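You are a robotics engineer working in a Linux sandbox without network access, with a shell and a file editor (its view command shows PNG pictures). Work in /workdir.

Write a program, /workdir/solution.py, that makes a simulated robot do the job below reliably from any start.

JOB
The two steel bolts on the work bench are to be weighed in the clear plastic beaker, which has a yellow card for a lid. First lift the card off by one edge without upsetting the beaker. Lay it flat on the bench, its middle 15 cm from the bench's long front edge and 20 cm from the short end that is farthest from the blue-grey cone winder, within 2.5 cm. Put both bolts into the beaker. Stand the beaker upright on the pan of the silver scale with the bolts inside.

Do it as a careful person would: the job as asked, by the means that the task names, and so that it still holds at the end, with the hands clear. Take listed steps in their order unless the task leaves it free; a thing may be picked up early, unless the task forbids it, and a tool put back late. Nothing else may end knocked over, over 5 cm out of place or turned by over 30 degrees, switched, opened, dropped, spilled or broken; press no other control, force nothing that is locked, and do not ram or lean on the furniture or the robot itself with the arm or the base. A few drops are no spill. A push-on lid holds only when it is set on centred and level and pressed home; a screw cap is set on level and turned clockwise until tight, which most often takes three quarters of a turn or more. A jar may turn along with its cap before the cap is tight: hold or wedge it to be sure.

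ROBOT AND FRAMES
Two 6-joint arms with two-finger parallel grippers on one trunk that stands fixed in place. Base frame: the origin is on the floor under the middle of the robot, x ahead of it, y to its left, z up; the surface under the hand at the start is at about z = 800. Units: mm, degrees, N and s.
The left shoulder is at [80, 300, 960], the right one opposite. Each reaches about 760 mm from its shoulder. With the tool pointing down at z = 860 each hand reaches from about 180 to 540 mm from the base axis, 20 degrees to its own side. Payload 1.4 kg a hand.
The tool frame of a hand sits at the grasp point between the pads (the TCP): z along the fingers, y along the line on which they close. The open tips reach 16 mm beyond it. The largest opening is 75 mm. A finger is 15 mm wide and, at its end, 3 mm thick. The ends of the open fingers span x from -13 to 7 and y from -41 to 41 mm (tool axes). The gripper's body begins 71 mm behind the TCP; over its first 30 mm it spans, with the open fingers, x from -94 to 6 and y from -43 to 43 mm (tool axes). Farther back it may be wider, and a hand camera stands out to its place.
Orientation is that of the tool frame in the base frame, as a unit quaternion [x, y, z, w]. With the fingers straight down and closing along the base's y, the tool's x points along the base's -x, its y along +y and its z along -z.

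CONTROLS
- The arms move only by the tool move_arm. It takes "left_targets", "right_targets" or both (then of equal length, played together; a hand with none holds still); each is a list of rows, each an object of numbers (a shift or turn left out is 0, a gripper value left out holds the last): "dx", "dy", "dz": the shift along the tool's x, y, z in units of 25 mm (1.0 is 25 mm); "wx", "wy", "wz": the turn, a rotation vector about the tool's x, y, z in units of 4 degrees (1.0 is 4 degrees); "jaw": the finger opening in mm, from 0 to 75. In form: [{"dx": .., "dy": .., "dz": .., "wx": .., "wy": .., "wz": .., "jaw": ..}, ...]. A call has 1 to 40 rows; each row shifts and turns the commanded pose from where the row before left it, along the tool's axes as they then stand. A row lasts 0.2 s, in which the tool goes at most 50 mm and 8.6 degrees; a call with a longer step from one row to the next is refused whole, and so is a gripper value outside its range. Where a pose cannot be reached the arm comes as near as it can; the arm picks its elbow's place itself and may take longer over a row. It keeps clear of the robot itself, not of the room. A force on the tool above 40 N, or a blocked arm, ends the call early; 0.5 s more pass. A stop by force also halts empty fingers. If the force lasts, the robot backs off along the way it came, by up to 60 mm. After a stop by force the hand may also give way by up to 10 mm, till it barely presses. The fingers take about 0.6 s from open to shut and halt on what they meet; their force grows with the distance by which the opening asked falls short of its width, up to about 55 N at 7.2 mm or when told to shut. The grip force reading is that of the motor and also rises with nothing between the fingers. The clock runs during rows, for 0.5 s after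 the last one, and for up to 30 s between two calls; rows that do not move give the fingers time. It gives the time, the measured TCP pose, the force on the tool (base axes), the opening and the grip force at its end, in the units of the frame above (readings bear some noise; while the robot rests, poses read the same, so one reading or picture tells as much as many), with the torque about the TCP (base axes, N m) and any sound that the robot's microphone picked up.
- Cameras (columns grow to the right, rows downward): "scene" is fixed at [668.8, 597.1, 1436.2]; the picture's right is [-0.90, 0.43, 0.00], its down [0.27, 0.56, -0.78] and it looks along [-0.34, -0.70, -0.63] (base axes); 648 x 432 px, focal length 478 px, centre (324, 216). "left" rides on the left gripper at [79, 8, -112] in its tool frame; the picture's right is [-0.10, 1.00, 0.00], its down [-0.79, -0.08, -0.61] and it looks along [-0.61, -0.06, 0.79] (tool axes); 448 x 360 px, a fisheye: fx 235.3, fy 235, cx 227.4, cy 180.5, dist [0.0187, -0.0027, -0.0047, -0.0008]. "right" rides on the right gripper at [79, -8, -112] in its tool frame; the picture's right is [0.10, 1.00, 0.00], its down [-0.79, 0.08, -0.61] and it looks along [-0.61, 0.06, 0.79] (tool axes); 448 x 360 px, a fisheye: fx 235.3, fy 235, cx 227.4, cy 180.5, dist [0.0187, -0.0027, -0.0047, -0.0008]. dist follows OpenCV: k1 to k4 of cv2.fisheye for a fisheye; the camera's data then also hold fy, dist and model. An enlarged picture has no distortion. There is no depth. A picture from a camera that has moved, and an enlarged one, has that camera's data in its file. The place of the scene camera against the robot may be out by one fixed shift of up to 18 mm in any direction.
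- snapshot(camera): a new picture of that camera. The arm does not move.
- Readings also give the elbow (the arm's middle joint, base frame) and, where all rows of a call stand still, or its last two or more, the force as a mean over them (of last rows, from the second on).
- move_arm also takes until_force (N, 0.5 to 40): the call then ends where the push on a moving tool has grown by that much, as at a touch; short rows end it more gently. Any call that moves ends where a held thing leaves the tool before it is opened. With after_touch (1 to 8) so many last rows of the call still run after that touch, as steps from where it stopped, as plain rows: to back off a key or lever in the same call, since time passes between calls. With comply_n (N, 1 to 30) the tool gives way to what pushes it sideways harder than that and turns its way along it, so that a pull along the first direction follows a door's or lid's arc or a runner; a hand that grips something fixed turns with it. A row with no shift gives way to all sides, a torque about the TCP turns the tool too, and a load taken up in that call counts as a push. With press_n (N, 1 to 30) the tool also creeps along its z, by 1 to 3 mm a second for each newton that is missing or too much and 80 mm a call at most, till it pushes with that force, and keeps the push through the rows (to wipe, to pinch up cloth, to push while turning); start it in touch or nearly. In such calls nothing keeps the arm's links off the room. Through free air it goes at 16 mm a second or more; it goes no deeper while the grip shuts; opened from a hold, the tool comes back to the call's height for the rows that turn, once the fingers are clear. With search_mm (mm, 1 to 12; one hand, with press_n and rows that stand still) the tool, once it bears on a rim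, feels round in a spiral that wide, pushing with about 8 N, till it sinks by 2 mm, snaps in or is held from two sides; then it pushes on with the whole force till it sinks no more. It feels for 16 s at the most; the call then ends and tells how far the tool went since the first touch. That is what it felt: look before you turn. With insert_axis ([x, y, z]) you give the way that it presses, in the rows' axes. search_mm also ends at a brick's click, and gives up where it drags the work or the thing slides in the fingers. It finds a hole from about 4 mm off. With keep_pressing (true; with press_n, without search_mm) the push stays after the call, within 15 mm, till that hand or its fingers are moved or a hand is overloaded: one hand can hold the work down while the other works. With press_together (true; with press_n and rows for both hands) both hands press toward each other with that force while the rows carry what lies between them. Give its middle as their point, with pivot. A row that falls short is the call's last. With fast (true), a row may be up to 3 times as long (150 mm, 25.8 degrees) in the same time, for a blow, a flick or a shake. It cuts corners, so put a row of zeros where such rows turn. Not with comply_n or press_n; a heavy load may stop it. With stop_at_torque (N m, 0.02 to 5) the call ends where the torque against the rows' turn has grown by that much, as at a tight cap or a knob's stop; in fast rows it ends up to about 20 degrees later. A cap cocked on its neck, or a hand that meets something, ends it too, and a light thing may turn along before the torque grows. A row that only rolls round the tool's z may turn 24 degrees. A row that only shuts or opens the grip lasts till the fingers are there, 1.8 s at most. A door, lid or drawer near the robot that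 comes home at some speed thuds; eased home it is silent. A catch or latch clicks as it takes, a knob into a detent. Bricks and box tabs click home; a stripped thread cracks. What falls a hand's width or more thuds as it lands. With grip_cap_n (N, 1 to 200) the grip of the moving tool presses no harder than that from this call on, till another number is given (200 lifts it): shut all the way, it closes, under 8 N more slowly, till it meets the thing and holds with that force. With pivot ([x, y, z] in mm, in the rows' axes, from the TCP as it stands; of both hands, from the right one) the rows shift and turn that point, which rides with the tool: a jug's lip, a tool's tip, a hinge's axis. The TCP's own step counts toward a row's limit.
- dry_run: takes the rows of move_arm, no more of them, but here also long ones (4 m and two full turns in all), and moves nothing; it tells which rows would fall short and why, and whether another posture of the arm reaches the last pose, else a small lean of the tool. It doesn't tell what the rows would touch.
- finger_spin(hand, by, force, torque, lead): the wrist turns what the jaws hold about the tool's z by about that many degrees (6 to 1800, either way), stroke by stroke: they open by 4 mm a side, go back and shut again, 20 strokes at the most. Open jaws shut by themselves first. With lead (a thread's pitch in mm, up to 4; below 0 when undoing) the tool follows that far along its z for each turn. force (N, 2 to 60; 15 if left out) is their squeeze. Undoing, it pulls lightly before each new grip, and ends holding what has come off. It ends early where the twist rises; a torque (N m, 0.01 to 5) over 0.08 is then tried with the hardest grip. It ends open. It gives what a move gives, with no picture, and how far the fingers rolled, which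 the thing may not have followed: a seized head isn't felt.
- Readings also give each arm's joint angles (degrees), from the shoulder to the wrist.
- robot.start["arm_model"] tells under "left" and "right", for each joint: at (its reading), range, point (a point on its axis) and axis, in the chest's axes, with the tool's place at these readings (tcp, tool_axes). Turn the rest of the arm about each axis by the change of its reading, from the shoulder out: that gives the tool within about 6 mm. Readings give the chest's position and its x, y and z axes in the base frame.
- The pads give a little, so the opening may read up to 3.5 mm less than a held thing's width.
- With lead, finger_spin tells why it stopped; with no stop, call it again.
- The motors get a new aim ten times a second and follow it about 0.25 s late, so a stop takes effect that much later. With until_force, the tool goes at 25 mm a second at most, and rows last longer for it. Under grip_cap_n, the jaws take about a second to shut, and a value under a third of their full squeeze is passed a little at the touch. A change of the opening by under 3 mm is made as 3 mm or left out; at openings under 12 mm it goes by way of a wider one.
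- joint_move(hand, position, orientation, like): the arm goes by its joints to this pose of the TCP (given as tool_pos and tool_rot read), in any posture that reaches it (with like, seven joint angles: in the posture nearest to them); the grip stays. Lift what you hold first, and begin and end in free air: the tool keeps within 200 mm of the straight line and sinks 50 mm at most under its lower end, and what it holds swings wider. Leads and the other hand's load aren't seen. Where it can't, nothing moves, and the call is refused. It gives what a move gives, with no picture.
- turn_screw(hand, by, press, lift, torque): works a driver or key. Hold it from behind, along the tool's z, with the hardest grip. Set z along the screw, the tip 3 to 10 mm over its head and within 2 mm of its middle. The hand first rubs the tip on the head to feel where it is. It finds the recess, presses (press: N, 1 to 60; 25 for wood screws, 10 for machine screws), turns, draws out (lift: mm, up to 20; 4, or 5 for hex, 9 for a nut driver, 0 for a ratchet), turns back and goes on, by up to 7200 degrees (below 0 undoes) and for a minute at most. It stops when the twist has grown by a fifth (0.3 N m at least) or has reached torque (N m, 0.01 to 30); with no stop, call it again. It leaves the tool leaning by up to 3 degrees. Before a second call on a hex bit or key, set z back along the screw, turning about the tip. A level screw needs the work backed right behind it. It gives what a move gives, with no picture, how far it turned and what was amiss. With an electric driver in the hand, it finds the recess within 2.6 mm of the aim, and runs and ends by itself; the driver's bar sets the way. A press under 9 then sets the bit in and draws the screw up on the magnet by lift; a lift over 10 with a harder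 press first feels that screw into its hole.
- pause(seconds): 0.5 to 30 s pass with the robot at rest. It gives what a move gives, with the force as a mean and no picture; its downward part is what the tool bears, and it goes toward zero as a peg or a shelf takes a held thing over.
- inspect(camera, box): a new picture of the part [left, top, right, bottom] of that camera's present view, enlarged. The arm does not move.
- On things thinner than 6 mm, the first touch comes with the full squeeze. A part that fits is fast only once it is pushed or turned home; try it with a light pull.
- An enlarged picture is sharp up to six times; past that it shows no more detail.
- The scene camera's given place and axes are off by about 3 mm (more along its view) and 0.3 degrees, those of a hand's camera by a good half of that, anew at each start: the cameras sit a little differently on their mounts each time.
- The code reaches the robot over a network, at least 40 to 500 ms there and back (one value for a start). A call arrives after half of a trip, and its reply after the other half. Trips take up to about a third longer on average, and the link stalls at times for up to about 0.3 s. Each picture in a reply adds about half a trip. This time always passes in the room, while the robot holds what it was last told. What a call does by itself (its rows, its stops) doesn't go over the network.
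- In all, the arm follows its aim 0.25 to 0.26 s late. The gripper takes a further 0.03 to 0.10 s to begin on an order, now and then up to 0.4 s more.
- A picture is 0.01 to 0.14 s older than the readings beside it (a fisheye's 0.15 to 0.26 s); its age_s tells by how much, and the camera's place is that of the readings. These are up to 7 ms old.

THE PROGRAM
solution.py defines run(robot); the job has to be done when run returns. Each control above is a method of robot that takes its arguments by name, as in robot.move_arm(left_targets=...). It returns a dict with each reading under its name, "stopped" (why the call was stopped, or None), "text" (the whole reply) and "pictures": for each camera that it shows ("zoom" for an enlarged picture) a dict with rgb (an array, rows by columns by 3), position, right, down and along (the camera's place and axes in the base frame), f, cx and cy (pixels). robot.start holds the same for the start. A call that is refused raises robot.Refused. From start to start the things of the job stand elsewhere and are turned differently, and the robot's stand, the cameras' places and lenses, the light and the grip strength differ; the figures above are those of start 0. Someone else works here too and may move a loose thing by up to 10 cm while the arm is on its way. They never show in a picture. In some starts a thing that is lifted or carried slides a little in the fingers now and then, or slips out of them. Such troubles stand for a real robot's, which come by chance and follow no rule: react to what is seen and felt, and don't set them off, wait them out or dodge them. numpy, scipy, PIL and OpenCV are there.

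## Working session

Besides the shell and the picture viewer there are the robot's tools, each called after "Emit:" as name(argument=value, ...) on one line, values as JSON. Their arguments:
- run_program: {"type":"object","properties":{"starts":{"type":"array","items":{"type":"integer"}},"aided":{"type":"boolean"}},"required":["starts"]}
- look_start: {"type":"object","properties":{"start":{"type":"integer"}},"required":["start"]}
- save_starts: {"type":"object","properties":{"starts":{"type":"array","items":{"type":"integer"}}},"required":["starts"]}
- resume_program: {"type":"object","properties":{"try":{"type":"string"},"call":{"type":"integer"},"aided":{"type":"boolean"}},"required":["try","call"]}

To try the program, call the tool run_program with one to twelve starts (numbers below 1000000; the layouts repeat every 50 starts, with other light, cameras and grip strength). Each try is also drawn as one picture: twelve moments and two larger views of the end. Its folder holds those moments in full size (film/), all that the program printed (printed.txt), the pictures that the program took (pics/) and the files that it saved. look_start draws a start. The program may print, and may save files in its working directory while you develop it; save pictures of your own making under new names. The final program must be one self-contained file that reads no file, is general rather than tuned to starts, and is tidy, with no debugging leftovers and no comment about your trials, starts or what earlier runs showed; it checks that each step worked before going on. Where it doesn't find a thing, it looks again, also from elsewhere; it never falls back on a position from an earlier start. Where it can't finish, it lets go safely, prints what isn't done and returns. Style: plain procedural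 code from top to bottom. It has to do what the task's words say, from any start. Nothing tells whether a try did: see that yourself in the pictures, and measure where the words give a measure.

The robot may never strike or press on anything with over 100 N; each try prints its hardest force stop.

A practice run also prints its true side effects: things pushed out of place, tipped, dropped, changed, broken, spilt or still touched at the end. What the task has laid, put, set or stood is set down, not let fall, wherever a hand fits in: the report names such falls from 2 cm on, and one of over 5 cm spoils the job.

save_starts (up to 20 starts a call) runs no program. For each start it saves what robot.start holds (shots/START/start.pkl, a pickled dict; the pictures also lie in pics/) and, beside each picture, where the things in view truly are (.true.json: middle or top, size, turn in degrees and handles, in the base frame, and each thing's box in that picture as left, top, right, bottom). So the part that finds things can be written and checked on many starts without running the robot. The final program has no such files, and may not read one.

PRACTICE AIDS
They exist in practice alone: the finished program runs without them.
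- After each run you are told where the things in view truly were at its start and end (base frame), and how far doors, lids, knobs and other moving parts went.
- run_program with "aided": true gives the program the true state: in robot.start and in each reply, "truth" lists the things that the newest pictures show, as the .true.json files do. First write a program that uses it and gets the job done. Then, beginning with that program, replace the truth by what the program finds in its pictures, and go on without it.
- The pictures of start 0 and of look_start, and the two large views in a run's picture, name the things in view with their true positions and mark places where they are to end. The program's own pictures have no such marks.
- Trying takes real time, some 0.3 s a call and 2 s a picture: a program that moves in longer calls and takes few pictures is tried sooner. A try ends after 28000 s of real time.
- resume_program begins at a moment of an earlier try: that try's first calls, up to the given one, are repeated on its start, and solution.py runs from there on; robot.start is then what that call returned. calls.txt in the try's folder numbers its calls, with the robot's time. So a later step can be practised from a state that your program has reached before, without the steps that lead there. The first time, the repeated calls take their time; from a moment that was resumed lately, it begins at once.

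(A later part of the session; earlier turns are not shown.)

View /workdir/v/a.png

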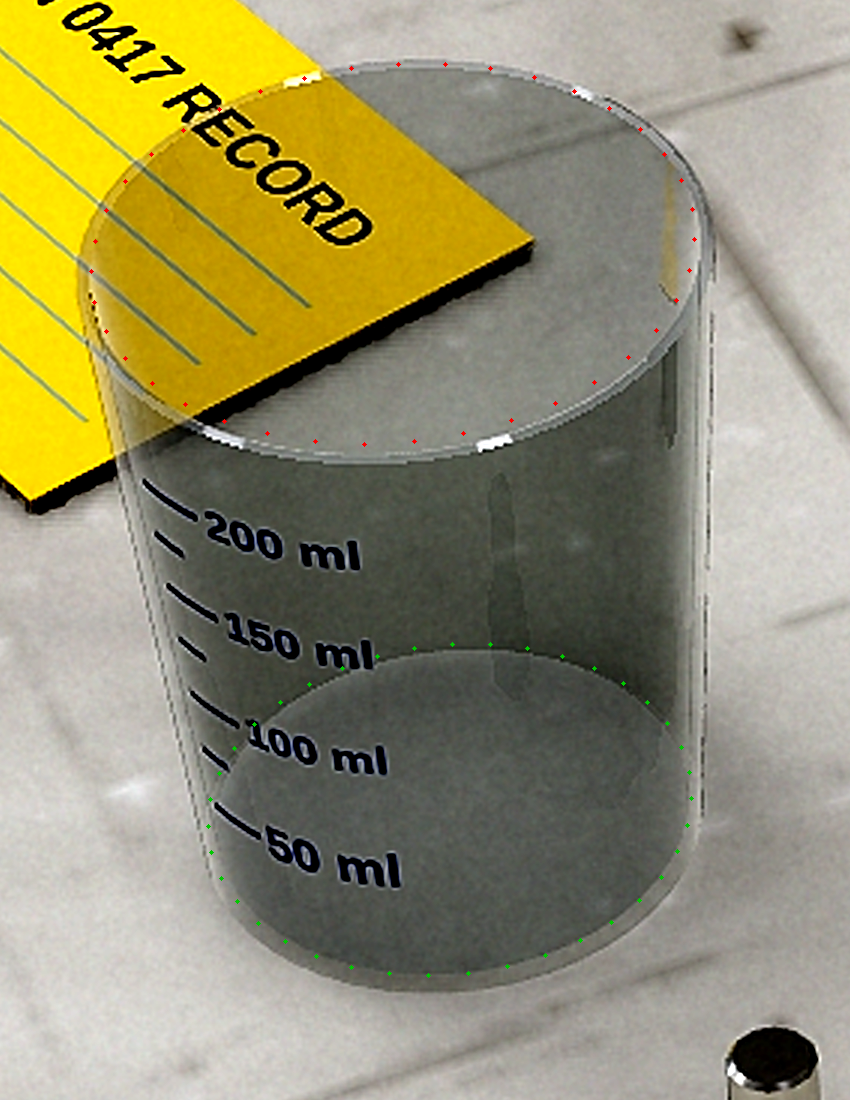

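```bash
cd /workdir; ls; wc -l src/*.py; cat src/a_head.py src/b_arm.py
```

```text
cal.pkl
e1.py
e2.py
e3.py
e4.py
e5.py
e6.py
e7.py
geo.py
kin.py
ld.py
mont.py
mot.py
p1.py
pics
runs
shots
solution.py
src
start0
tab.py
v
x1.py
x2.py
   48 src/a_head.py
  280 src/b_arm.py
  116 src/c_cam.py
  226 src/d_card.py
   35 src/dev.py
   98 src/f_cardwork.py
    7 src/t1.py
   95 src/t2.py
   16 src/y_state.py
  921 total
"""Weigh two bolts in a beaker: card off and laid down, bolts in, beaker onto the scale.

All places are in the base frame, in mm and degrees. `st` is the one dict that holds the
robot, its last readings, the calibration and where the things were last seen.
"""
import itertools

import cv2
import numpy as np
from scipy import ndimage
from scipy.optimize import least_squares
from scipy.spatial.transform import Rotation

# The things of the job.
BENCH_Z = 800.0
CARD_HALF = np.array([63.5, 38.0])
CARD_THICK = 2.0
CARD_GOAL = np.array([150.0, 200.0])  # from the front edge and from the right short end
BEAKER_HEIGHT = 85.3
RIM_RADIUS = 33.5
FOOT_RADIUS = 28.5
RIM_Z = BENCH_Z + BEAKER_HEIGHT
BOLT_LENGTH = 26.0
HEAD_HEIGHT = 6.4
HEAD_RADIUS = 9.0
SHANK_RADIUS = 5.0
SCALE_HALF = np.array([110.0, 85.0])
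SCALE_Z = BENCH_Z + 18.0
PAN_OFFSET = 18.0  # from the scale's middle, away from its display

# The arms.
SIDE = {"left": 1.0, "right": -1.0}
UPPER_ARM, FOREARM, FOREARM_BEND, WRIST_LINK = 264.0, 252.2, 13.76, 74.0
WRIST_TO_TCP = np.array([44.0, 0.0, 166.4])
JOINT_LOW = np.array([-140.0, -88.0, 26.0, -88.0, -88.0, -118.0])
JOINT_HIGH = np.array([140.0, 118.0, 175.0, 88.0, 88.0, 118.0])
HOME_JOINTS = np.array([0.0, 26.8, 93.2, 60.0, 0.0, 0.0])
WRIST_SAG = 0.0025  # degrees for each mm of lever that the hand's weight has on a wrist joint
SHOULDER_PLAY = 0.14
UP = np.array([0.0, 0.0, 1.0])

# A finger in slices: tool z, the x of its slanted edge, its thickness.
FINGER = np.array([[16, -3, 3], [0, -18, 5.5], [-15, -32, 8], [-35, -53, 16],
                   [-45, -70, 21], [-55, -94, 27], [-72, -94, 30]], float)
FINGER_STRAIGHT_X = 7.0
FINGERTIP = np.array([5.4, 1.7, 15.0])  # the corner that the hand's camera sees; y from the pad


# ---------------------------------------------------------------- geometry

def rot_x(angle):
    c, s = np.cos(np.radians(angle)), np.sin(np.radians(angle))
    return np.array([[1, 0, 0], [0, c, -s], [0, s, c]])


def rot_y(angle):
    c, s = np.cos(np.radians(angle)), np.sin(np.radians(angle))
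    return np.array([[c, 0, s], [0, 1, 0], [-s, 0, c]])


def rot_z(angle):
    c, s = np.cos(np.radians(angle)), np.sin(np.radians(angle))
    return np.array([[c, -s, 0], [s, c, 0], [0, 0, 1]])


def rot_vector(degrees):
    return Rotation.from_rotvec(np.radians(degrees)).as_matrix()


def turn_between(first, second):
    """The rotation vector, in the first frame's axes, that turns it into the second."""
    return np.degrees(Rotation.from_matrix(first.T @ second).as_rotvec())


def at_height(point, z):
    return np.array([point[0], point[1], z], float)


def flat_distance(a, b):
    return np.linalg.norm(np.asarray(a)[..., :2] - np.asarray(b)[..., :2], axis=-1)


def outside_rectangle(points, middle, yaw, half, corner=0.0):
    """Signed distance of points from the outline of a level rectangle with round corners."""
    local = np.abs((points[..., :2] - middle[:2]) @ rot_z(yaw)[:2, :2]) - (half - corner)
    return np.linalg.norm(np.maximum(local, 0), axis=-1) + np.minimum(local.max(-1), 0) - corner


def tool_axes(heading, tilt, roll=0.0):
    """A tool that points down, tilted out toward the heading, then rolled about its z."""
    return rot_z(heading) @ rot_y(180 - tilt) @ rot_z(roll)


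# ---------------------------------------------------------------- the arms

def shoulder(hand):
    return np.array([60.0, 300.0 * SIDE[hand], 960.0])


def heading_to(hand, point):
    dx, dy = np.asarray(point)[:2] - shoulder(hand)[:2]
    return np.degrees(np.arctan2(dy, dx))


def forward(hand, q):
    """The tool's place and axes at these joint angles, and the elbow's and wrist's places."""
    turn = rot_z(q[0])
    elbow = shoulder(hand) + turn @ ([20, 0, 0] + rot_y(q[1])[:, 2] * UPPER_ARM)
    knuckle = elbow + turn @ rot_y(q[1] + q[2] - FOREARM_BEND)[:, 2] * FOREARM
    link = turn @ rot_y(q[1] + q[2] + q[3])
    wrist = knuckle + link[:, 2] * WRIST_LINK
    axes = link @ rot_x(q[4]) @ rot_z(q[5])
    return wrist + axes @ WRIST_TO_TCP, axes, (elbow, knuckle, wrist, link)


def inverse(hand, place, axes):
    """The joint angles for a tool pose; out of reach, the elbow comes out straight."""
    wrist = place - axes @ WRIST_TO_TCP - shoulder(hand)
    heading = np.degrees(np.arctan2(wrist[1], wrist[0]))
    local = rot_z(-heading) @ axes
    pitch = np.degrees(np.arctan2(local[0, 2], local[2, 2])) % 360
    yaw = -np.degrees(np.arcsin(np.clip(local[1, 2], -1, 1)))
    rest = (rot_y(pitch) @ rot_x(yaw)).T @ local
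    out = np.hypot(wrist[0], wrist[1]) - 20 - WRIST_LINK * np.sin(np.radians(pitch))
    rise = wrist[2] - WRIST_LINK * np.cos(np.radians(pitch))
    bend = np.arccos(np.clip((out ** 2 + rise ** 2 - UPPER_ARM ** 2 - FOREARM ** 2)
                             / (2 * UPPER_ARM * FOREARM), -1, 1))
    lean = np.degrees(np.arctan2(out, rise)
                      - np.arctan2(FOREARM * np.sin(bend), UPPER_ARM + FOREARM * np.cos(bend)))
    elbow = np.degrees(bend) + FOREARM_BEND
    return np.array([heading, lean, elbow, pitch - lean - elbow, yaw,
                     np.degrees(np.arctan2(rest[1, 0], rest[0, 0]))])


def true_pose(hand, q, errors, lag=0.0):
    """Where the tool truly is at these motor angles.

    errors: six joint offsets, then a shift; the offsets' shift at the home pose is taken out.
    """
    place, axes, (_, knuckle, wrist, link) = forward(hand, q)
    weight = place + axes @ [-40, 0, -110]
    bent = q + errors[:6]
    bent[0] += SHOULDER_PLAY * lag
    bent[3] += WRIST_SAG * np.cross(UP, weight - knuckle) @ link[:, 1]
    bent[4] += WRIST_SAG * np.cross(UP, weight - wrist) @ link[:, 0]
    place, axes, _ = forward(hand, bent)
    at_home = forward(hand, HOME_JOINTS + errors[:6])[0] - forward(hand, HOME_JOINTS)[0]
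    return place - at_home + errors[6:9], axes


def motor_angles(st, hand, place, axes):
    """The motor angles that truly bring the tool to this pose."""
    errors = st["errors"][hand]
    at_home = forward(hand, HOME_JOINTS + errors[:6])[0] - forward(hand, HOME_JOINTS)[0]
    wanted = inverse(hand, place + at_home - errors[6:9], axes)
    q = wanted - errors[:6]
    got = true_pose(hand, q, errors)
    return q + wanted - inverse(hand, got[0] + at_home - errors[6:9], got[1])


def joint_room(q):
    return min((q - JOINT_LOW).min(), (JOINT_HIGH - q).min())


def reach_room(st, hand, poses):
    return min(joint_room(motor_angles(st, hand, *pose)) for pose in poses)


def read_pose(reply, hand):
    return (np.array(reply[hand + "_tool_pos"], float),
            Rotation.from_quat(reply[hand + "_tool_rot"]).as_matrix())


def read_joints(st, hand):
    """The motor angles, and to which side the first joint trails its aim (-1 to 1)."""
    a, side = st["reply"][hand + "_joint angles"], SIDE[hand]
    q = np.array([-side * a[0], a[1], a[3], a[4], side * (90 - a[5]), -side * a[6]])
    fine = inverse(hand, *read_pose(st["reply"], hand))
    q = fine if np.abs(fine - q).max() < 1.5 else q
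    return q, np.tanh((q[0] - st["aim"][hand][0]) / 0.1)


def tool_pose(st, hand):
    q, lag = read_joints(st, hand)
    return true_pose(hand, q, st["errors"][hand], lag)


def finger_points(jaw):
    """Points on the outer faces and edges of both fingers, in the tool frame."""
    points = []
    for z in np.arange(16.0, -73.0, -4.0):
        edge, thick = (np.interp(-z, -FINGER[:, 0], FINGER[:, k]) for k in (1, 2))
        for x in np.linspace(edge, FINGER_STRAIGHT_X, 2 + int(-edge / 25)):
            points += [[x, side * (jaw / 2 + thick), z] for side in (-1, 1)]
    return np.array(points)


def hand_points(jaw):
    """Points on the fingers, the rails, the motor and the camera, in the tool frame."""
    rails = itertools.product((-94, -60, -25, 7), (-47, 0, 47), (-72, -97))
    motor = itertools.product((-76, -44, -12), (-30, 0, 30), (-125, -160))
    camera = itertools.product((30, 72, 104), (-24, 24), (-106, -140))
    return np.vstack([finger_points(jaw), list(rails), list(motor), list(camera)])


HAND_POINTS = {jaw: hand_points(jaw) for jaw in range(0, 80, 5)}


def hand_cloud(place, axes, jaw):
    return place + HAND_POINTS[int(5 * round(jaw / 5))] @ axes.T


def gap_to_things(points, things):
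    """The least distance from points to things given as upright cylinders (x, y, radius, top)."""
    gap = np.inf
    for x, y, radius, top in things:
        gap = min(gap, np.maximum(flat_distance(points, (x, y)) - radius, points[:, 2] - top).min())
    return gap


def arm_gap(st, hand, pose, jaw, things):
    """How far the hand and wrist stay from the things and from the scale."""
    _, _, (elbow, knuckle, wrist, _) = forward(hand, motor_angles(st, hand, *pose))
    joints = np.array([wrist, knuckle, (knuckle + elbow) / 2])
    points = hand_cloud(*pose, jaw)
    gap = min(gap_to_things(points, things), gap_to_things(joints, things) - 48,
              joints[:, 2].min() - 48 - BENCH_Z)
    if st["scale"] is not None:
        beside = outside_rectangle(points, st["scale"], st["scale"][2], SCALE_HALF)
        gap = min(gap, np.maximum(beside, points[:, 2] - SCALE_Z - 3).min())
    return gap


# ---------------------------------------------------------------- motion

def play(st, hand, joint_path, jaw=None, **options):
    """Aims the arm at each of these motor angles in turn. Returns why it stopped, or None."""
    place, axes, _ = forward(hand, st["aim"][hand])
    rows = []
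    for q in joint_path:
        next_place, next_axes, _ = forward(hand, q)
        shift, turn = axes.T @ (next_place - place), turn_between(axes, next_axes)
        parts = int(max(np.linalg.norm(shift) / 48, np.linalg.norm(turn) / 8.4)) + 1
        for part in range(parts):
            values = np.r_[rot_vector(turn * part / parts).T @ shift / 25, turn / 4] / parts
            rows.append(dict(zip(("dx", "dy", "dz", "wx", "wy", "wz"), values.tolist())))
        place, axes = next_place, next_axes
    if jaw is not None:
        st["jaw"][hand] = rows[0]["jaw"] = float(jaw)
    st["parked"][hand] = False
    st["aim"][hand] = np.array(joint_path[-1])
    for first in range(0, len(rows), 40):
        st["reply"] = st["robot"].move_arm(**{hand + "_targets": rows[first:first + 40]}, **options)
        if st["reply"]["stopped"]:
            st["aim"][hand] = read_joints(st, hand)[0]
            return st["reply"]["stopped"]
    return None


def straight_poses(start, end, step, turn_step=6.0):
    turn = turn_between(start[1], end[1])
    count = int(max(np.linalg.norm(end[0] - start[0]) / step, np.linalg.norm(turn) / turn_step)) + 1
    return [(start[0] + (end[0] - start[0]) * t, start[1] @ rot_vector(turn * t))
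            for t in np.arange(1, count + 1) / count]


def follow(st, hand, poses, **options):
    """Moves through true tool poses; the aim keeps the lead that it has over the motors."""
    q, lag = read_joints(st, hand)
    lead = np.clip(st["aim"][hand] - q, -2.5, 2.5)
    lead[0] -= SHOULDER_PLAY * lag
    return play(st, hand, [motor_angles(st, hand, *pose) + lead for pose in poses], **options)


def move_line(st, hand, place, axes=None, step=15.0, within=None, **options):
    """A straight move; with `within`, corrected till the tool is that near."""
    start = tool_pose(st, hand)
    end = (np.asarray(place, float), start[1] if axes is None else axes)
    stopped = follow(st, hand, straight_poses(start, end, step), **options)
    return stopped or (settle(st, hand, end, within) if within else None)


def settle(st, hand, pose, within):
    """Works off what the joints' friction has left between the tool and a pose."""
    for _ in range(7):
        if np.linalg.norm(tool_pose(st, hand)[0] - pose[0]) < within:
            break
        stopped = follow(st, hand, [pose])
        if stopped:
            return stopped
    return None


def travel(st, hand, place, axes, floor, jaw=None, step=30.0, hang=0.0):
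    """A long move by the joints; the hand, and what hangs below it, stays over the floor height."""
    opening = max(st["jaw"][hand], jaw or 0.0)
    start, end = st["aim"][hand], motor_angles(st, hand, place, axes)
    count = int(np.abs(end - start).max() / 2) + 2
    poses = [true_pose(hand, start + (end - start) * t, st["errors"][hand])
             for t in np.linspace(0, 1, count)]
    raised = [(p + UP * max(0.0, floor + hang - hand_cloud(p, a, opening)[:, 2].min()), a)
              for p, a in poses]
    corners = [poses[0]] + raised + [poses[-1]]
    fine = [pose for a, b in zip(corners, corners[1:]) for pose in straight_poses(a, b, 5.0, 1.5)]
    path, last = [], poses[0]
    for pose in fine[:-1]:
        if (np.linalg.norm(pose[0] - last[0]) > step - 5
                or np.linalg.norm(turn_between(last[1], pose[1])) > 6):
            path.append(np.clip(motor_angles(st, hand, *pose), JOINT_LOW, JOINT_HIGH))
            last = pose
    return play(st, hand, path + [end], jaw)


def set_jaw(st, hand, jaw, force=None):
    """Opens or shuts the fingers, waits for them and returns the opening."""
    options = {} if force is None else {"grip_cap_n": force}
    play(st, hand, [st["aim"][hand]] * (8 if force else 3), jaw, **options)
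    return st["reply"][hand + "_width"]


def park(st, hand):
    """Draws the hand up and back, out of the scene camera's way."""
    if not st["parked"][hand]:
        travel(st, hand, np.array([265.0, 340.0 * SIDE[hand], 975.0]), tool_axes(0, 0),
               RIM_Z + 25, step=45.0)
    st["parked"][hand] = True
```

```bash
cd /workdir; cat src/c_cam.py src/d_card.py
```

```text
# ---------------------------------------------------------------- cameras

def camera_pose(st, view, errors=None):
    """The camera's true place and axes (columns: right, down, along) for a picture."""
    errors = st["errors"][view["camera"]] if errors is None else errors
    place = np.asarray(view["position"], float)
    axes = np.array([view["right"], view["down"], view["along"]], float).T
    if view["camera"] == "scene":
        return place + errors[:3], rot_vector(errors[3:]) @ axes
    read_place, read_axes, _ = forward(view["camera"], view["joints"])
    tool_place, tool = true_pose(view["camera"], view["joints"], errors, view["lag"])
    return (tool_place + tool @ (read_axes.T @ (place - read_place) + errors[9:12]),
            tool @ rot_vector(errors[12:15]) @ read_axes.T @ axes)


def make_view(st, camera, picture):
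    view = dict(picture, camera=camera)
    if camera != "scene":
        view["joints"], view["lag"] = read_joints(st, camera)
        view["jaw"], view["tool"] = st["reply"][camera + "_width"], tool_pose(st, camera)
    view["grey"] = view["rgb"].astype(np.float32).mean(-1)
    view["pose"] = camera_pose(st, view)
    return view


def look(st, camera):
    """A whole picture, taken once the arms are at rest."""
    st["reply"] = st["robot"].pause(seconds=0.5)
    return make_view(st, camera, st["robot"].snapshot(camera=camera)["pictures"][camera])


def look_closely(st, camera, point, radius):
    """An enlarged picture of the ball round a point, or None if that is out of view."""
    st["reply"] = st["robot"].pause(seconds=0.5)
    lens = st["lenses"][camera]
    if camera == "scene":
        pose = camera_pose(st, lens)
    else:
        tool_place, tool = tool_pose(st, camera)
        pose = (tool_place + tool @ lens["mount"][0], tool @ lens["mount"][1])
    middle = project(lens, point, pose)
    if not in_picture(lens, middle, 4):
        return None
    size = np.array(lens["rgb"].shape[1::-1], float)
    half = lens["f"] * radius / np.linalg.norm(point - pose[0]) * np.ones(2)
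    half = np.minimum(half * (size / size[1] if camera == "scene" else 1), size / 2 - 1)
    middle = np.clip(middle, half, size - half - 1)
    box = [int(round(v)) for v in np.r_[middle - half, middle + half]]
    return make_view(st, camera, st["robot"].inspect(camera=camera, box=box)["pictures"]["zoom"])


def lens_stretch(view, angle):
    return 1 + sum(k * angle ** (2 * n + 2) for n, k in enumerate(view["dist"]))


def project(view, points, pose=None):
    """The pixels at which points show."""
    place, axes = pose or view["pose"]
    local = (np.asarray(points, float) - place) @ axes
    if view.get("model") == "fisheye":
        off_axis = np.hypot(local[..., 0], local[..., 1]) + 1e-9
        angle = np.minimum(np.arctan2(off_axis, local[..., 2]), 1.5)
        scale = angle * lens_stretch(view, angle) / off_axis
    else:
        scale = 1 / np.maximum(local[..., 2], 1e-3)
    focal = [view["f"], view.get("fy", view["f"])]
    return local[..., :2] * scale[..., None] * focal + [view["cx"] - 0.5, view["cy"] - 0.5]


def pixel_rays(view, pixels):
    """Unit rays through pixels, in the camera's axes."""
    focal = [view["f"], view.get("fy", view["f"])]
    flat = (np.asarray(pixels, float) - [view["cx"] - 0.5, view["cy"] - 0.5]) / focal
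    radius = np.linalg.norm(flat, axis=-1, keepdims=True) + 1e-9
    angle = np.arctan(radius)
    if view.get("model") == "fisheye":
        for _ in range(6):
            angle = radius / lens_stretch(view, angle)
    return np.concatenate([flat / radius * np.sin(angle), np.cos(angle)], -1)


def on_plane(pose, rays, z):
    """Where a camera's rays meet the level plane at height z."""
    rays = rays @ pose[1].T
    return pose[0] + rays * ((z - pose[0][2]) / np.minimum(rays[..., 2:], -1e-3))


def in_picture(view, pixels, border):
    height, width = view["rgb"].shape[:2]
    inside = ((pixels >= border) & (pixels <= [width - 1 - border, height - 1 - border])).all(-1)
    if view.get("model") == "fisheye":
        inside &= flat_distance(pixels, (view["cx"], view["cy"])) < view["f"]
    return inside


def sample(image, pixels):
    return ndimage.map_coordinates(image, [pixels[..., 1], pixels[..., 0]], order=1, mode="nearest")


def own_hand_mask(view, margin=4):
    """The pixels of a hand's picture that its own gripper covers."""
    mask = np.zeros(view["grey"].shape, np.uint8)
    if view["camera"] != "scene":
        place, axes = view["tool"]
        for side in (-1, 1):
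            for pair in zip(FINGER, FINGER[1:]):
                corners = [[x, side * (view["jaw"] / 2 + y), z] for z, edge, thick in pair
                           for x in (edge, FINGER_STRAIGHT_X) for y in (0, thick)]
                pixels = np.clip(project(view, place + np.array(corners) @ axes.T), -5000, 5000)
                cv2.fillConvexPoly(mask, cv2.convexHull(pixels.round().astype(np.int32)), 1)
        body = np.array(list(itertools.product((-94, 7), (-47, 0, 47), (-62, -112))), float)
        pixels = np.clip(project(view, place + body @ axes.T), -5000, 5000)
        cv2.fillConvexPoly(mask, cv2.convexHull(pixels.round().astype(np.int32)), 1)
    return cv2.dilate(mask, np.ones((2 * margin + 1,) * 2, np.uint8)) > 0


# ---------------------------------------------------------------- seeing the card and the bench

def yellow_patches(view):
    """The yellow patches of a picture, largest first, and its yellowness."""
    red, green, blue = np.moveaxis(view["rgb"].astype(np.float32), -1, 0)
    yellowness = np.minimum(red, green) - blue
    mask = (yellowness > np.maximum(55, 0.4 * green)) & (green > 0.76 * red)
    mask = cv2.morphologyEx(mask.astype(np.uint8), cv2.MORPH_CLOSE, np.ones((3, 3), np.uint8))
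    count, labels, stats, _ = cv2.connectedComponentsWithStats(mask)
    order = sorted(range(1, count), key=lambda k: -stats[k, cv2.CC_STAT_AREA])
    return [labels == k for k in order[:4] if stats[k, cv2.CC_STAT_AREA] > 150], yellowness


def card_outline(view, near=None):
    """Pixels on the card's own edges: not where the picture ends or the robot hides it."""
    patches, yellowness = yellow_patches(view)
    if near is not None:
        patches = [patch for patch in patches if flat_distance(near, on_plane(
            view["pose"], pixel_rays(view, np.argwhere(patch)[::7, ::-1]), near[2])).min() < 110]
    if not patches:
        return np.zeros((0, 2))
    patch = ndimage.binary_fill_holes(patches[0])
    ring = ndimage.binary_dilation(patch, iterations=6) & ~ndimage.binary_dilation(patch, iterations=4)
    full, empty = np.median(yellowness[patch]), np.median(yellowness[ring])
    image = np.where(ndimage.binary_erosion(patch, iterations=2), full, yellowness)
    image = (image * ndimage.binary_dilation(patch, iterations=3)).astype(np.float32)
    fine = cv2.resize(image, None, fx=4, fy=4, interpolation=cv2.INTER_LINEAR) > (full + empty) / 2
    contour = max(cv2.findContours(fine.astype(np.uint8), cv2.RETR_EXTERNAL,
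                                   cv2.CHAIN_APPROX_NONE)[0], key=len)[:, 0]
    pixels = (contour[::len(contour) // 160 + 1] + 0.5) / 4 - 0.5
    darkest = cv2.erode(view["rgb"].max(-1), np.ones((9, 9), np.uint8))
    return pixels[in_picture(view, pixels, 4) & (sample(darkest, pixels) > 75)]


def card_misfit(pose, rays, card):
    """How far, in mm, rays pass outside the outline of a level card (x, y, z of its foot, yaw)."""
    return np.minimum(*(outside_rectangle(on_plane(pose, rays, card[2] + rise), card, card[3], CARD_HALF)
                        for rise in (0.0, CARD_THICK)))


def fit_card(view, pixels, z, free_height=False):
    """The level card (x, y, z, yaw) that fits an outline best, and the share of it that fits."""
    if len(pixels) < 40:
        return None, 0.0
    rays = pixel_rays(view, pixels)

    def misfit(card):
        return np.r_[card_misfit(view["pose"], rays, card), (card[2] - z) * (0.01 if free_height else 100)]

    (x, y), _, yaw = cv2.minAreaRect(on_plane(view["pose"], rays, z)[:, :2].astype(np.float32))
    fit = min((least_squares(misfit, [x, y, z, yaw + turn], loss="soft_l1", f_scale=0.5)
               for turn in (0, 90)), key=lambda result: result.cost)
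    return fit.x, float(np.mean(np.abs(fit.fun) < 2.0))


def find_card(st):
    """The card (x, y, z, yaw) as the scene camera sees it, its picture and its outline there."""
    scene = look(st, "scene")
    for patch in yellow_patches(scene)[0]:
        middle = on_plane(scene["pose"], pixel_rays(scene, np.argwhere(patch).mean(0)[::-1]), RIM_Z)
        view = look_closely(st, "scene", middle, 85.0) if middle[0] > 150 else None
        if view is None:
            continue
        pixels = card_outline(view)
        card, share = fit_card(view, pixels, RIM_Z, free_height=True)
        if share > 0.7 and BENCH_Z - 35 < card[2] < RIM_Z + 35:
            return card, view, pixels
    return None, None, None


def bench_edge_line(bench, edge, along, inward=0.0):
    """Points along the front edge (0) or the right end (1); bench is its corner's x, y and yaw."""
    along, inward = np.broadcast_arrays(along, inward)
    local = np.stack([inward, along] if edge == 0 else [along, inward], -1)
    flat = bench[:2] + local @ rot_z(bench[2])[:2, :2].T
    return np.concatenate([flat, np.full(flat.shape[:-1] + (1,), BENCH_Z)], -1)


def guess_bench(views):
    """The bench's near right corner, from where bright top meets dark floor along a long line."""
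    def best_line(bench, edge, along, offsets):
        scores = np.zeros(len(offsets))
        for view in views:
            inner, outer = (project(view, bench_edge_line(bench, edge, along, offsets[:, None] + d))
                            for d in (6, -6))
            seen = in_picture(view, inner, 2) & in_picture(view, outer, 2)
            step = sample(view["grey"], inner) - sample(view["grey"], outer)
            scores += (np.clip(step, -60, 60) * seen).sum(1)
        scores = ndimage.uniform_filter1d(scores, 5)
        return scores.max(), offsets[scores.argmax()]

    _, front, yaw = max(best_line(np.array([0, 0, yaw]), 0, np.arange(-300, 300, 10.0),
                                  np.arange(150, 500, 2.0)) + (yaw,) for yaw in range(-10, 11, 2))
    bench = np.r_[rot_z(yaw)[:2, 0] * front, yaw]
    _, end = best_line(bench, 1, np.arange(10, 400, 10.0), np.arange(-650, -220, 2.0))
    return np.r_[bench_edge_line(bench, 0, end)[:2], yaw]


def bench_edge_pixels(view, bench, edge, reach):
    """Pixels on one edge of the bench, sought this many pixels to each side of where it should be."""
    along = np.arange(15.0, 900.0 if edge == 0 else 450.0, 12.0)
    middle, ahead, inner = (project(view, bench_edge_line(bench, edge, along + a, b))
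                            for a, b in ((0, 0), (1, 0), (0, 2)))
    normal = (ahead - middle)[:, ::-1] * [-1, 1]
    normal *= np.sign(((inner - middle) * normal).sum(1, keepdims=True))
    normal /= np.linalg.norm(normal, axis=1, keepdims=True) + 1e-9
    steps = np.arange(-reach - 4, reach + 4.1, 0.5)
    pixels = middle[:, None] + steps[:, None] * normal[:, None]
    profiles = sample(cv2.GaussianBlur(view["grey"], (0, 0), 0.6), pixels)
    top = np.percentile(view["grey"], 85)
    found = []
    for k in np.flatnonzero(in_picture(view, pixels, 2).all(1)):
        slope = np.gradient(profiles[k]).clip(0)
        j = 8 + slope[8:-8].argmax()
        dark, bright = profiles[k, j - 7], profiles[k, j + 7]
        if bright > 0.72 * top and 0.24 * top < dark < bright - 0.2 * top:
            window = slice(j - 5, j + 6)
            found.append(middle[k] + normal[k] * np.average(steps[window], weights=slope[window]))
    return np.array(found).reshape(-1, 2)


def fingertip_pixels(view):
    """(side, pixel) for each open fingertip that stands out against something bright."""
    place, axes = view["tool"]
    found = []
    for side in (-1, 1):
        tip = (FINGERTIP + [0, view["jaw"] / 2, 0]) * [1, side, 1]
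        left, top = project(view, place + axes @ tip).astype(int) - [12, 12]
        window = cv2.resize(view["grey"][top:top + 32, left:left + 24], None, fx=6, fy=6,
                            interpolation=cv2.INTER_CUBIC)
        finger, behind = np.percentile(window, 3), np.median(window[:30])
        labels, _ = ndimage.label(window < (finger + behind) / 2)
        if behind - finger > 90 and labels[-1].any():
            rows, columns = np.nonzero(labels == np.bincount(labels[-1][labels[-1] > 0]).argmax())
            end = columns[rows < rows.min() + 12]
            if 12 < rows.min() < 140 and np.ptp(end) < 48:
                found.append((side, np.array([end.mean() + 0.5, rows.min()]) / 6 - 0.5 + [left, top]))
    return found


# ---------------------------------------------------------------- calibration

def viewing_pose(st, hand, target, radius, roll, floor=RIM_Z + 35, distance=190.0):
    """A tool pose from which the hand's camera looks down on a place, clear of its fingers."""
    mount_place, mount = st["lenses"][hand]["mount"]
    best = (np.inf, None)
    for tilt, swing, away, aside in itertools.product(
            (10, 25, 40, 55), (-25, 0, 25), distance * np.array([1, 1.2, 1.45, 1.8]), (-0.4, 0, 0.4)):
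        axes = tool_axes(heading_to(hand, target) + swing, tilt, roll)
        sight = axes @ mount @ [aside, -0.12 - radius / away, 1.0]
        sight /= np.linalg.norm(sight)
        place = target - sight * away - axes @ mount_place
        cost = away / -min(sight[2], -0.01) + 40 * abs(aside) + abs(swing)
        if (cost < best[0] and hand_cloud(place, axes, 75)[:, 2].min() > floor
                and reach_room(st, hand, [(place, axes)]) > 6):
            best = (cost, (place, axes))
    return best[1]


def adjust(st, views, card, bench):
    """Fits the arms' and cameras' errors, the card and the bench to the marks seen in the views."""
    arm_spread = np.r_[[0.25] * 3, [3.0] * 3, [1.0] * 3, [2.5] * 3, [0.2] * 3]
    spread = np.r_[arm_spread, arm_spread, [12.0] * 3, [0.3] * 3, 50, 50, 0.5, 20, 50, 50, 5]
    usual = np.r_[np.zeros(36), card[:2], RIM_Z, card[3], bench]
    parts = {"left": slice(0, 15), "right": slice(15, 30), "scene": slice(30, 36)}

    def misfit(values):
        card, bench = values[36:40], values[40:]
        out = [(values - usual) / spread]
        for view in views:
            errors = values[parts[view["camera"]]]
            pose = camera_pose(st, view, errors)
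            sharpness = min(view["f"], 900.0) / np.linalg.norm(card[:3] - pose[0])
            out.append(0.4 * sharpness * card_misfit(pose, view["card_rays"], card))
            for edge, rays in enumerate(view["edge_rays"]):
                normal = np.cross(*(bench_edge_line(bench, edge, np.array([0.0, 500.0])) - pose[0]))
                out.append(0.6 * view["f"] * rays @ pose[1].T @ normal / np.linalg.norm(normal))
            for side, pixel in view["tips"]:
                place, axes = true_pose(view["camera"], view["joints"], errors, view["lag"])
                tip = (FINGERTIP + [0, view["jaw"] / 2, 0]) * [1, side, 1]
                out.append(project(view, place + axes @ tip, pose) - pixel)
        return np.concatenate(out)

    start = np.r_[st["errors"]["left"], st["errors"]["right"], st["errors"]["scene"], usual[36:]]
    fit = least_squares(misfit, start, x_scale=spread, loss="soft_l1", max_nfev=25)
    st["errors"] = {camera: fit.x[part] for camera, part in parts.items()}
    for view in views:
        view["pose"] = camera_pose(st, view)
    return fit.x[36:40], fit.x[40:], float(np.median(np.abs(fit.fun[len(start):])))


def calibrate(st):
    """Both hands look at the card and the bench's edges, to learn where they truly are."""
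    card, close_view, outline = find_card(st)
    if card is None:
        return False
    st["errors"]["scene"][2] += RIM_Z - card[2]
    card[2] = RIM_Z
    views = [close_view, look(st, "scene")]
    for hand in ("left", "right"):
        for roll in (-65, 0, 65):
            pose = viewing_pose(st, hand, card[:3], 55.0, roll)
            if pose is not None:
                travel(st, hand, *pose, RIM_Z + 35, jaw=75, step=45.0)
                views.append(look(st, hand))
        park(st, hand)
    card_now = find_card(st)[0]
    if card_now is None or flat_distance(card_now, card) > 2.0:
        return False
    for view in views:
        view["pose"] = camera_pose(st, view)
        pixels = outline if view is close_view else card_outline(view, card[:3])
        view["card_rays"], view["edge_rays"] = pixel_rays(view, pixels), []
        view["tips"] = fingertip_pixels(view) if view["camera"] != "scene" else []
    card, _, _ = adjust(st, views, card, np.zeros(3))
    bench = guess_bench(views[1:])
    for reach in (8, 3):
        for view in views[1:]:
            view["edge_rays"] = [pixel_rays(view, bench_edge_pixels(view, bench, edge, reach))
                                 for edge in (0, 1)]
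        card, bench, misfit = adjust(st, views, card, bench)
    st["card"], st["bench"], st["views"] = card, bench, views
    seen = [sum(len(view["edge_rays"][edge]) for view in views[1:]) for edge in (0, 1)]
    return misfit < 0.5 and min(seen) >= 8
```

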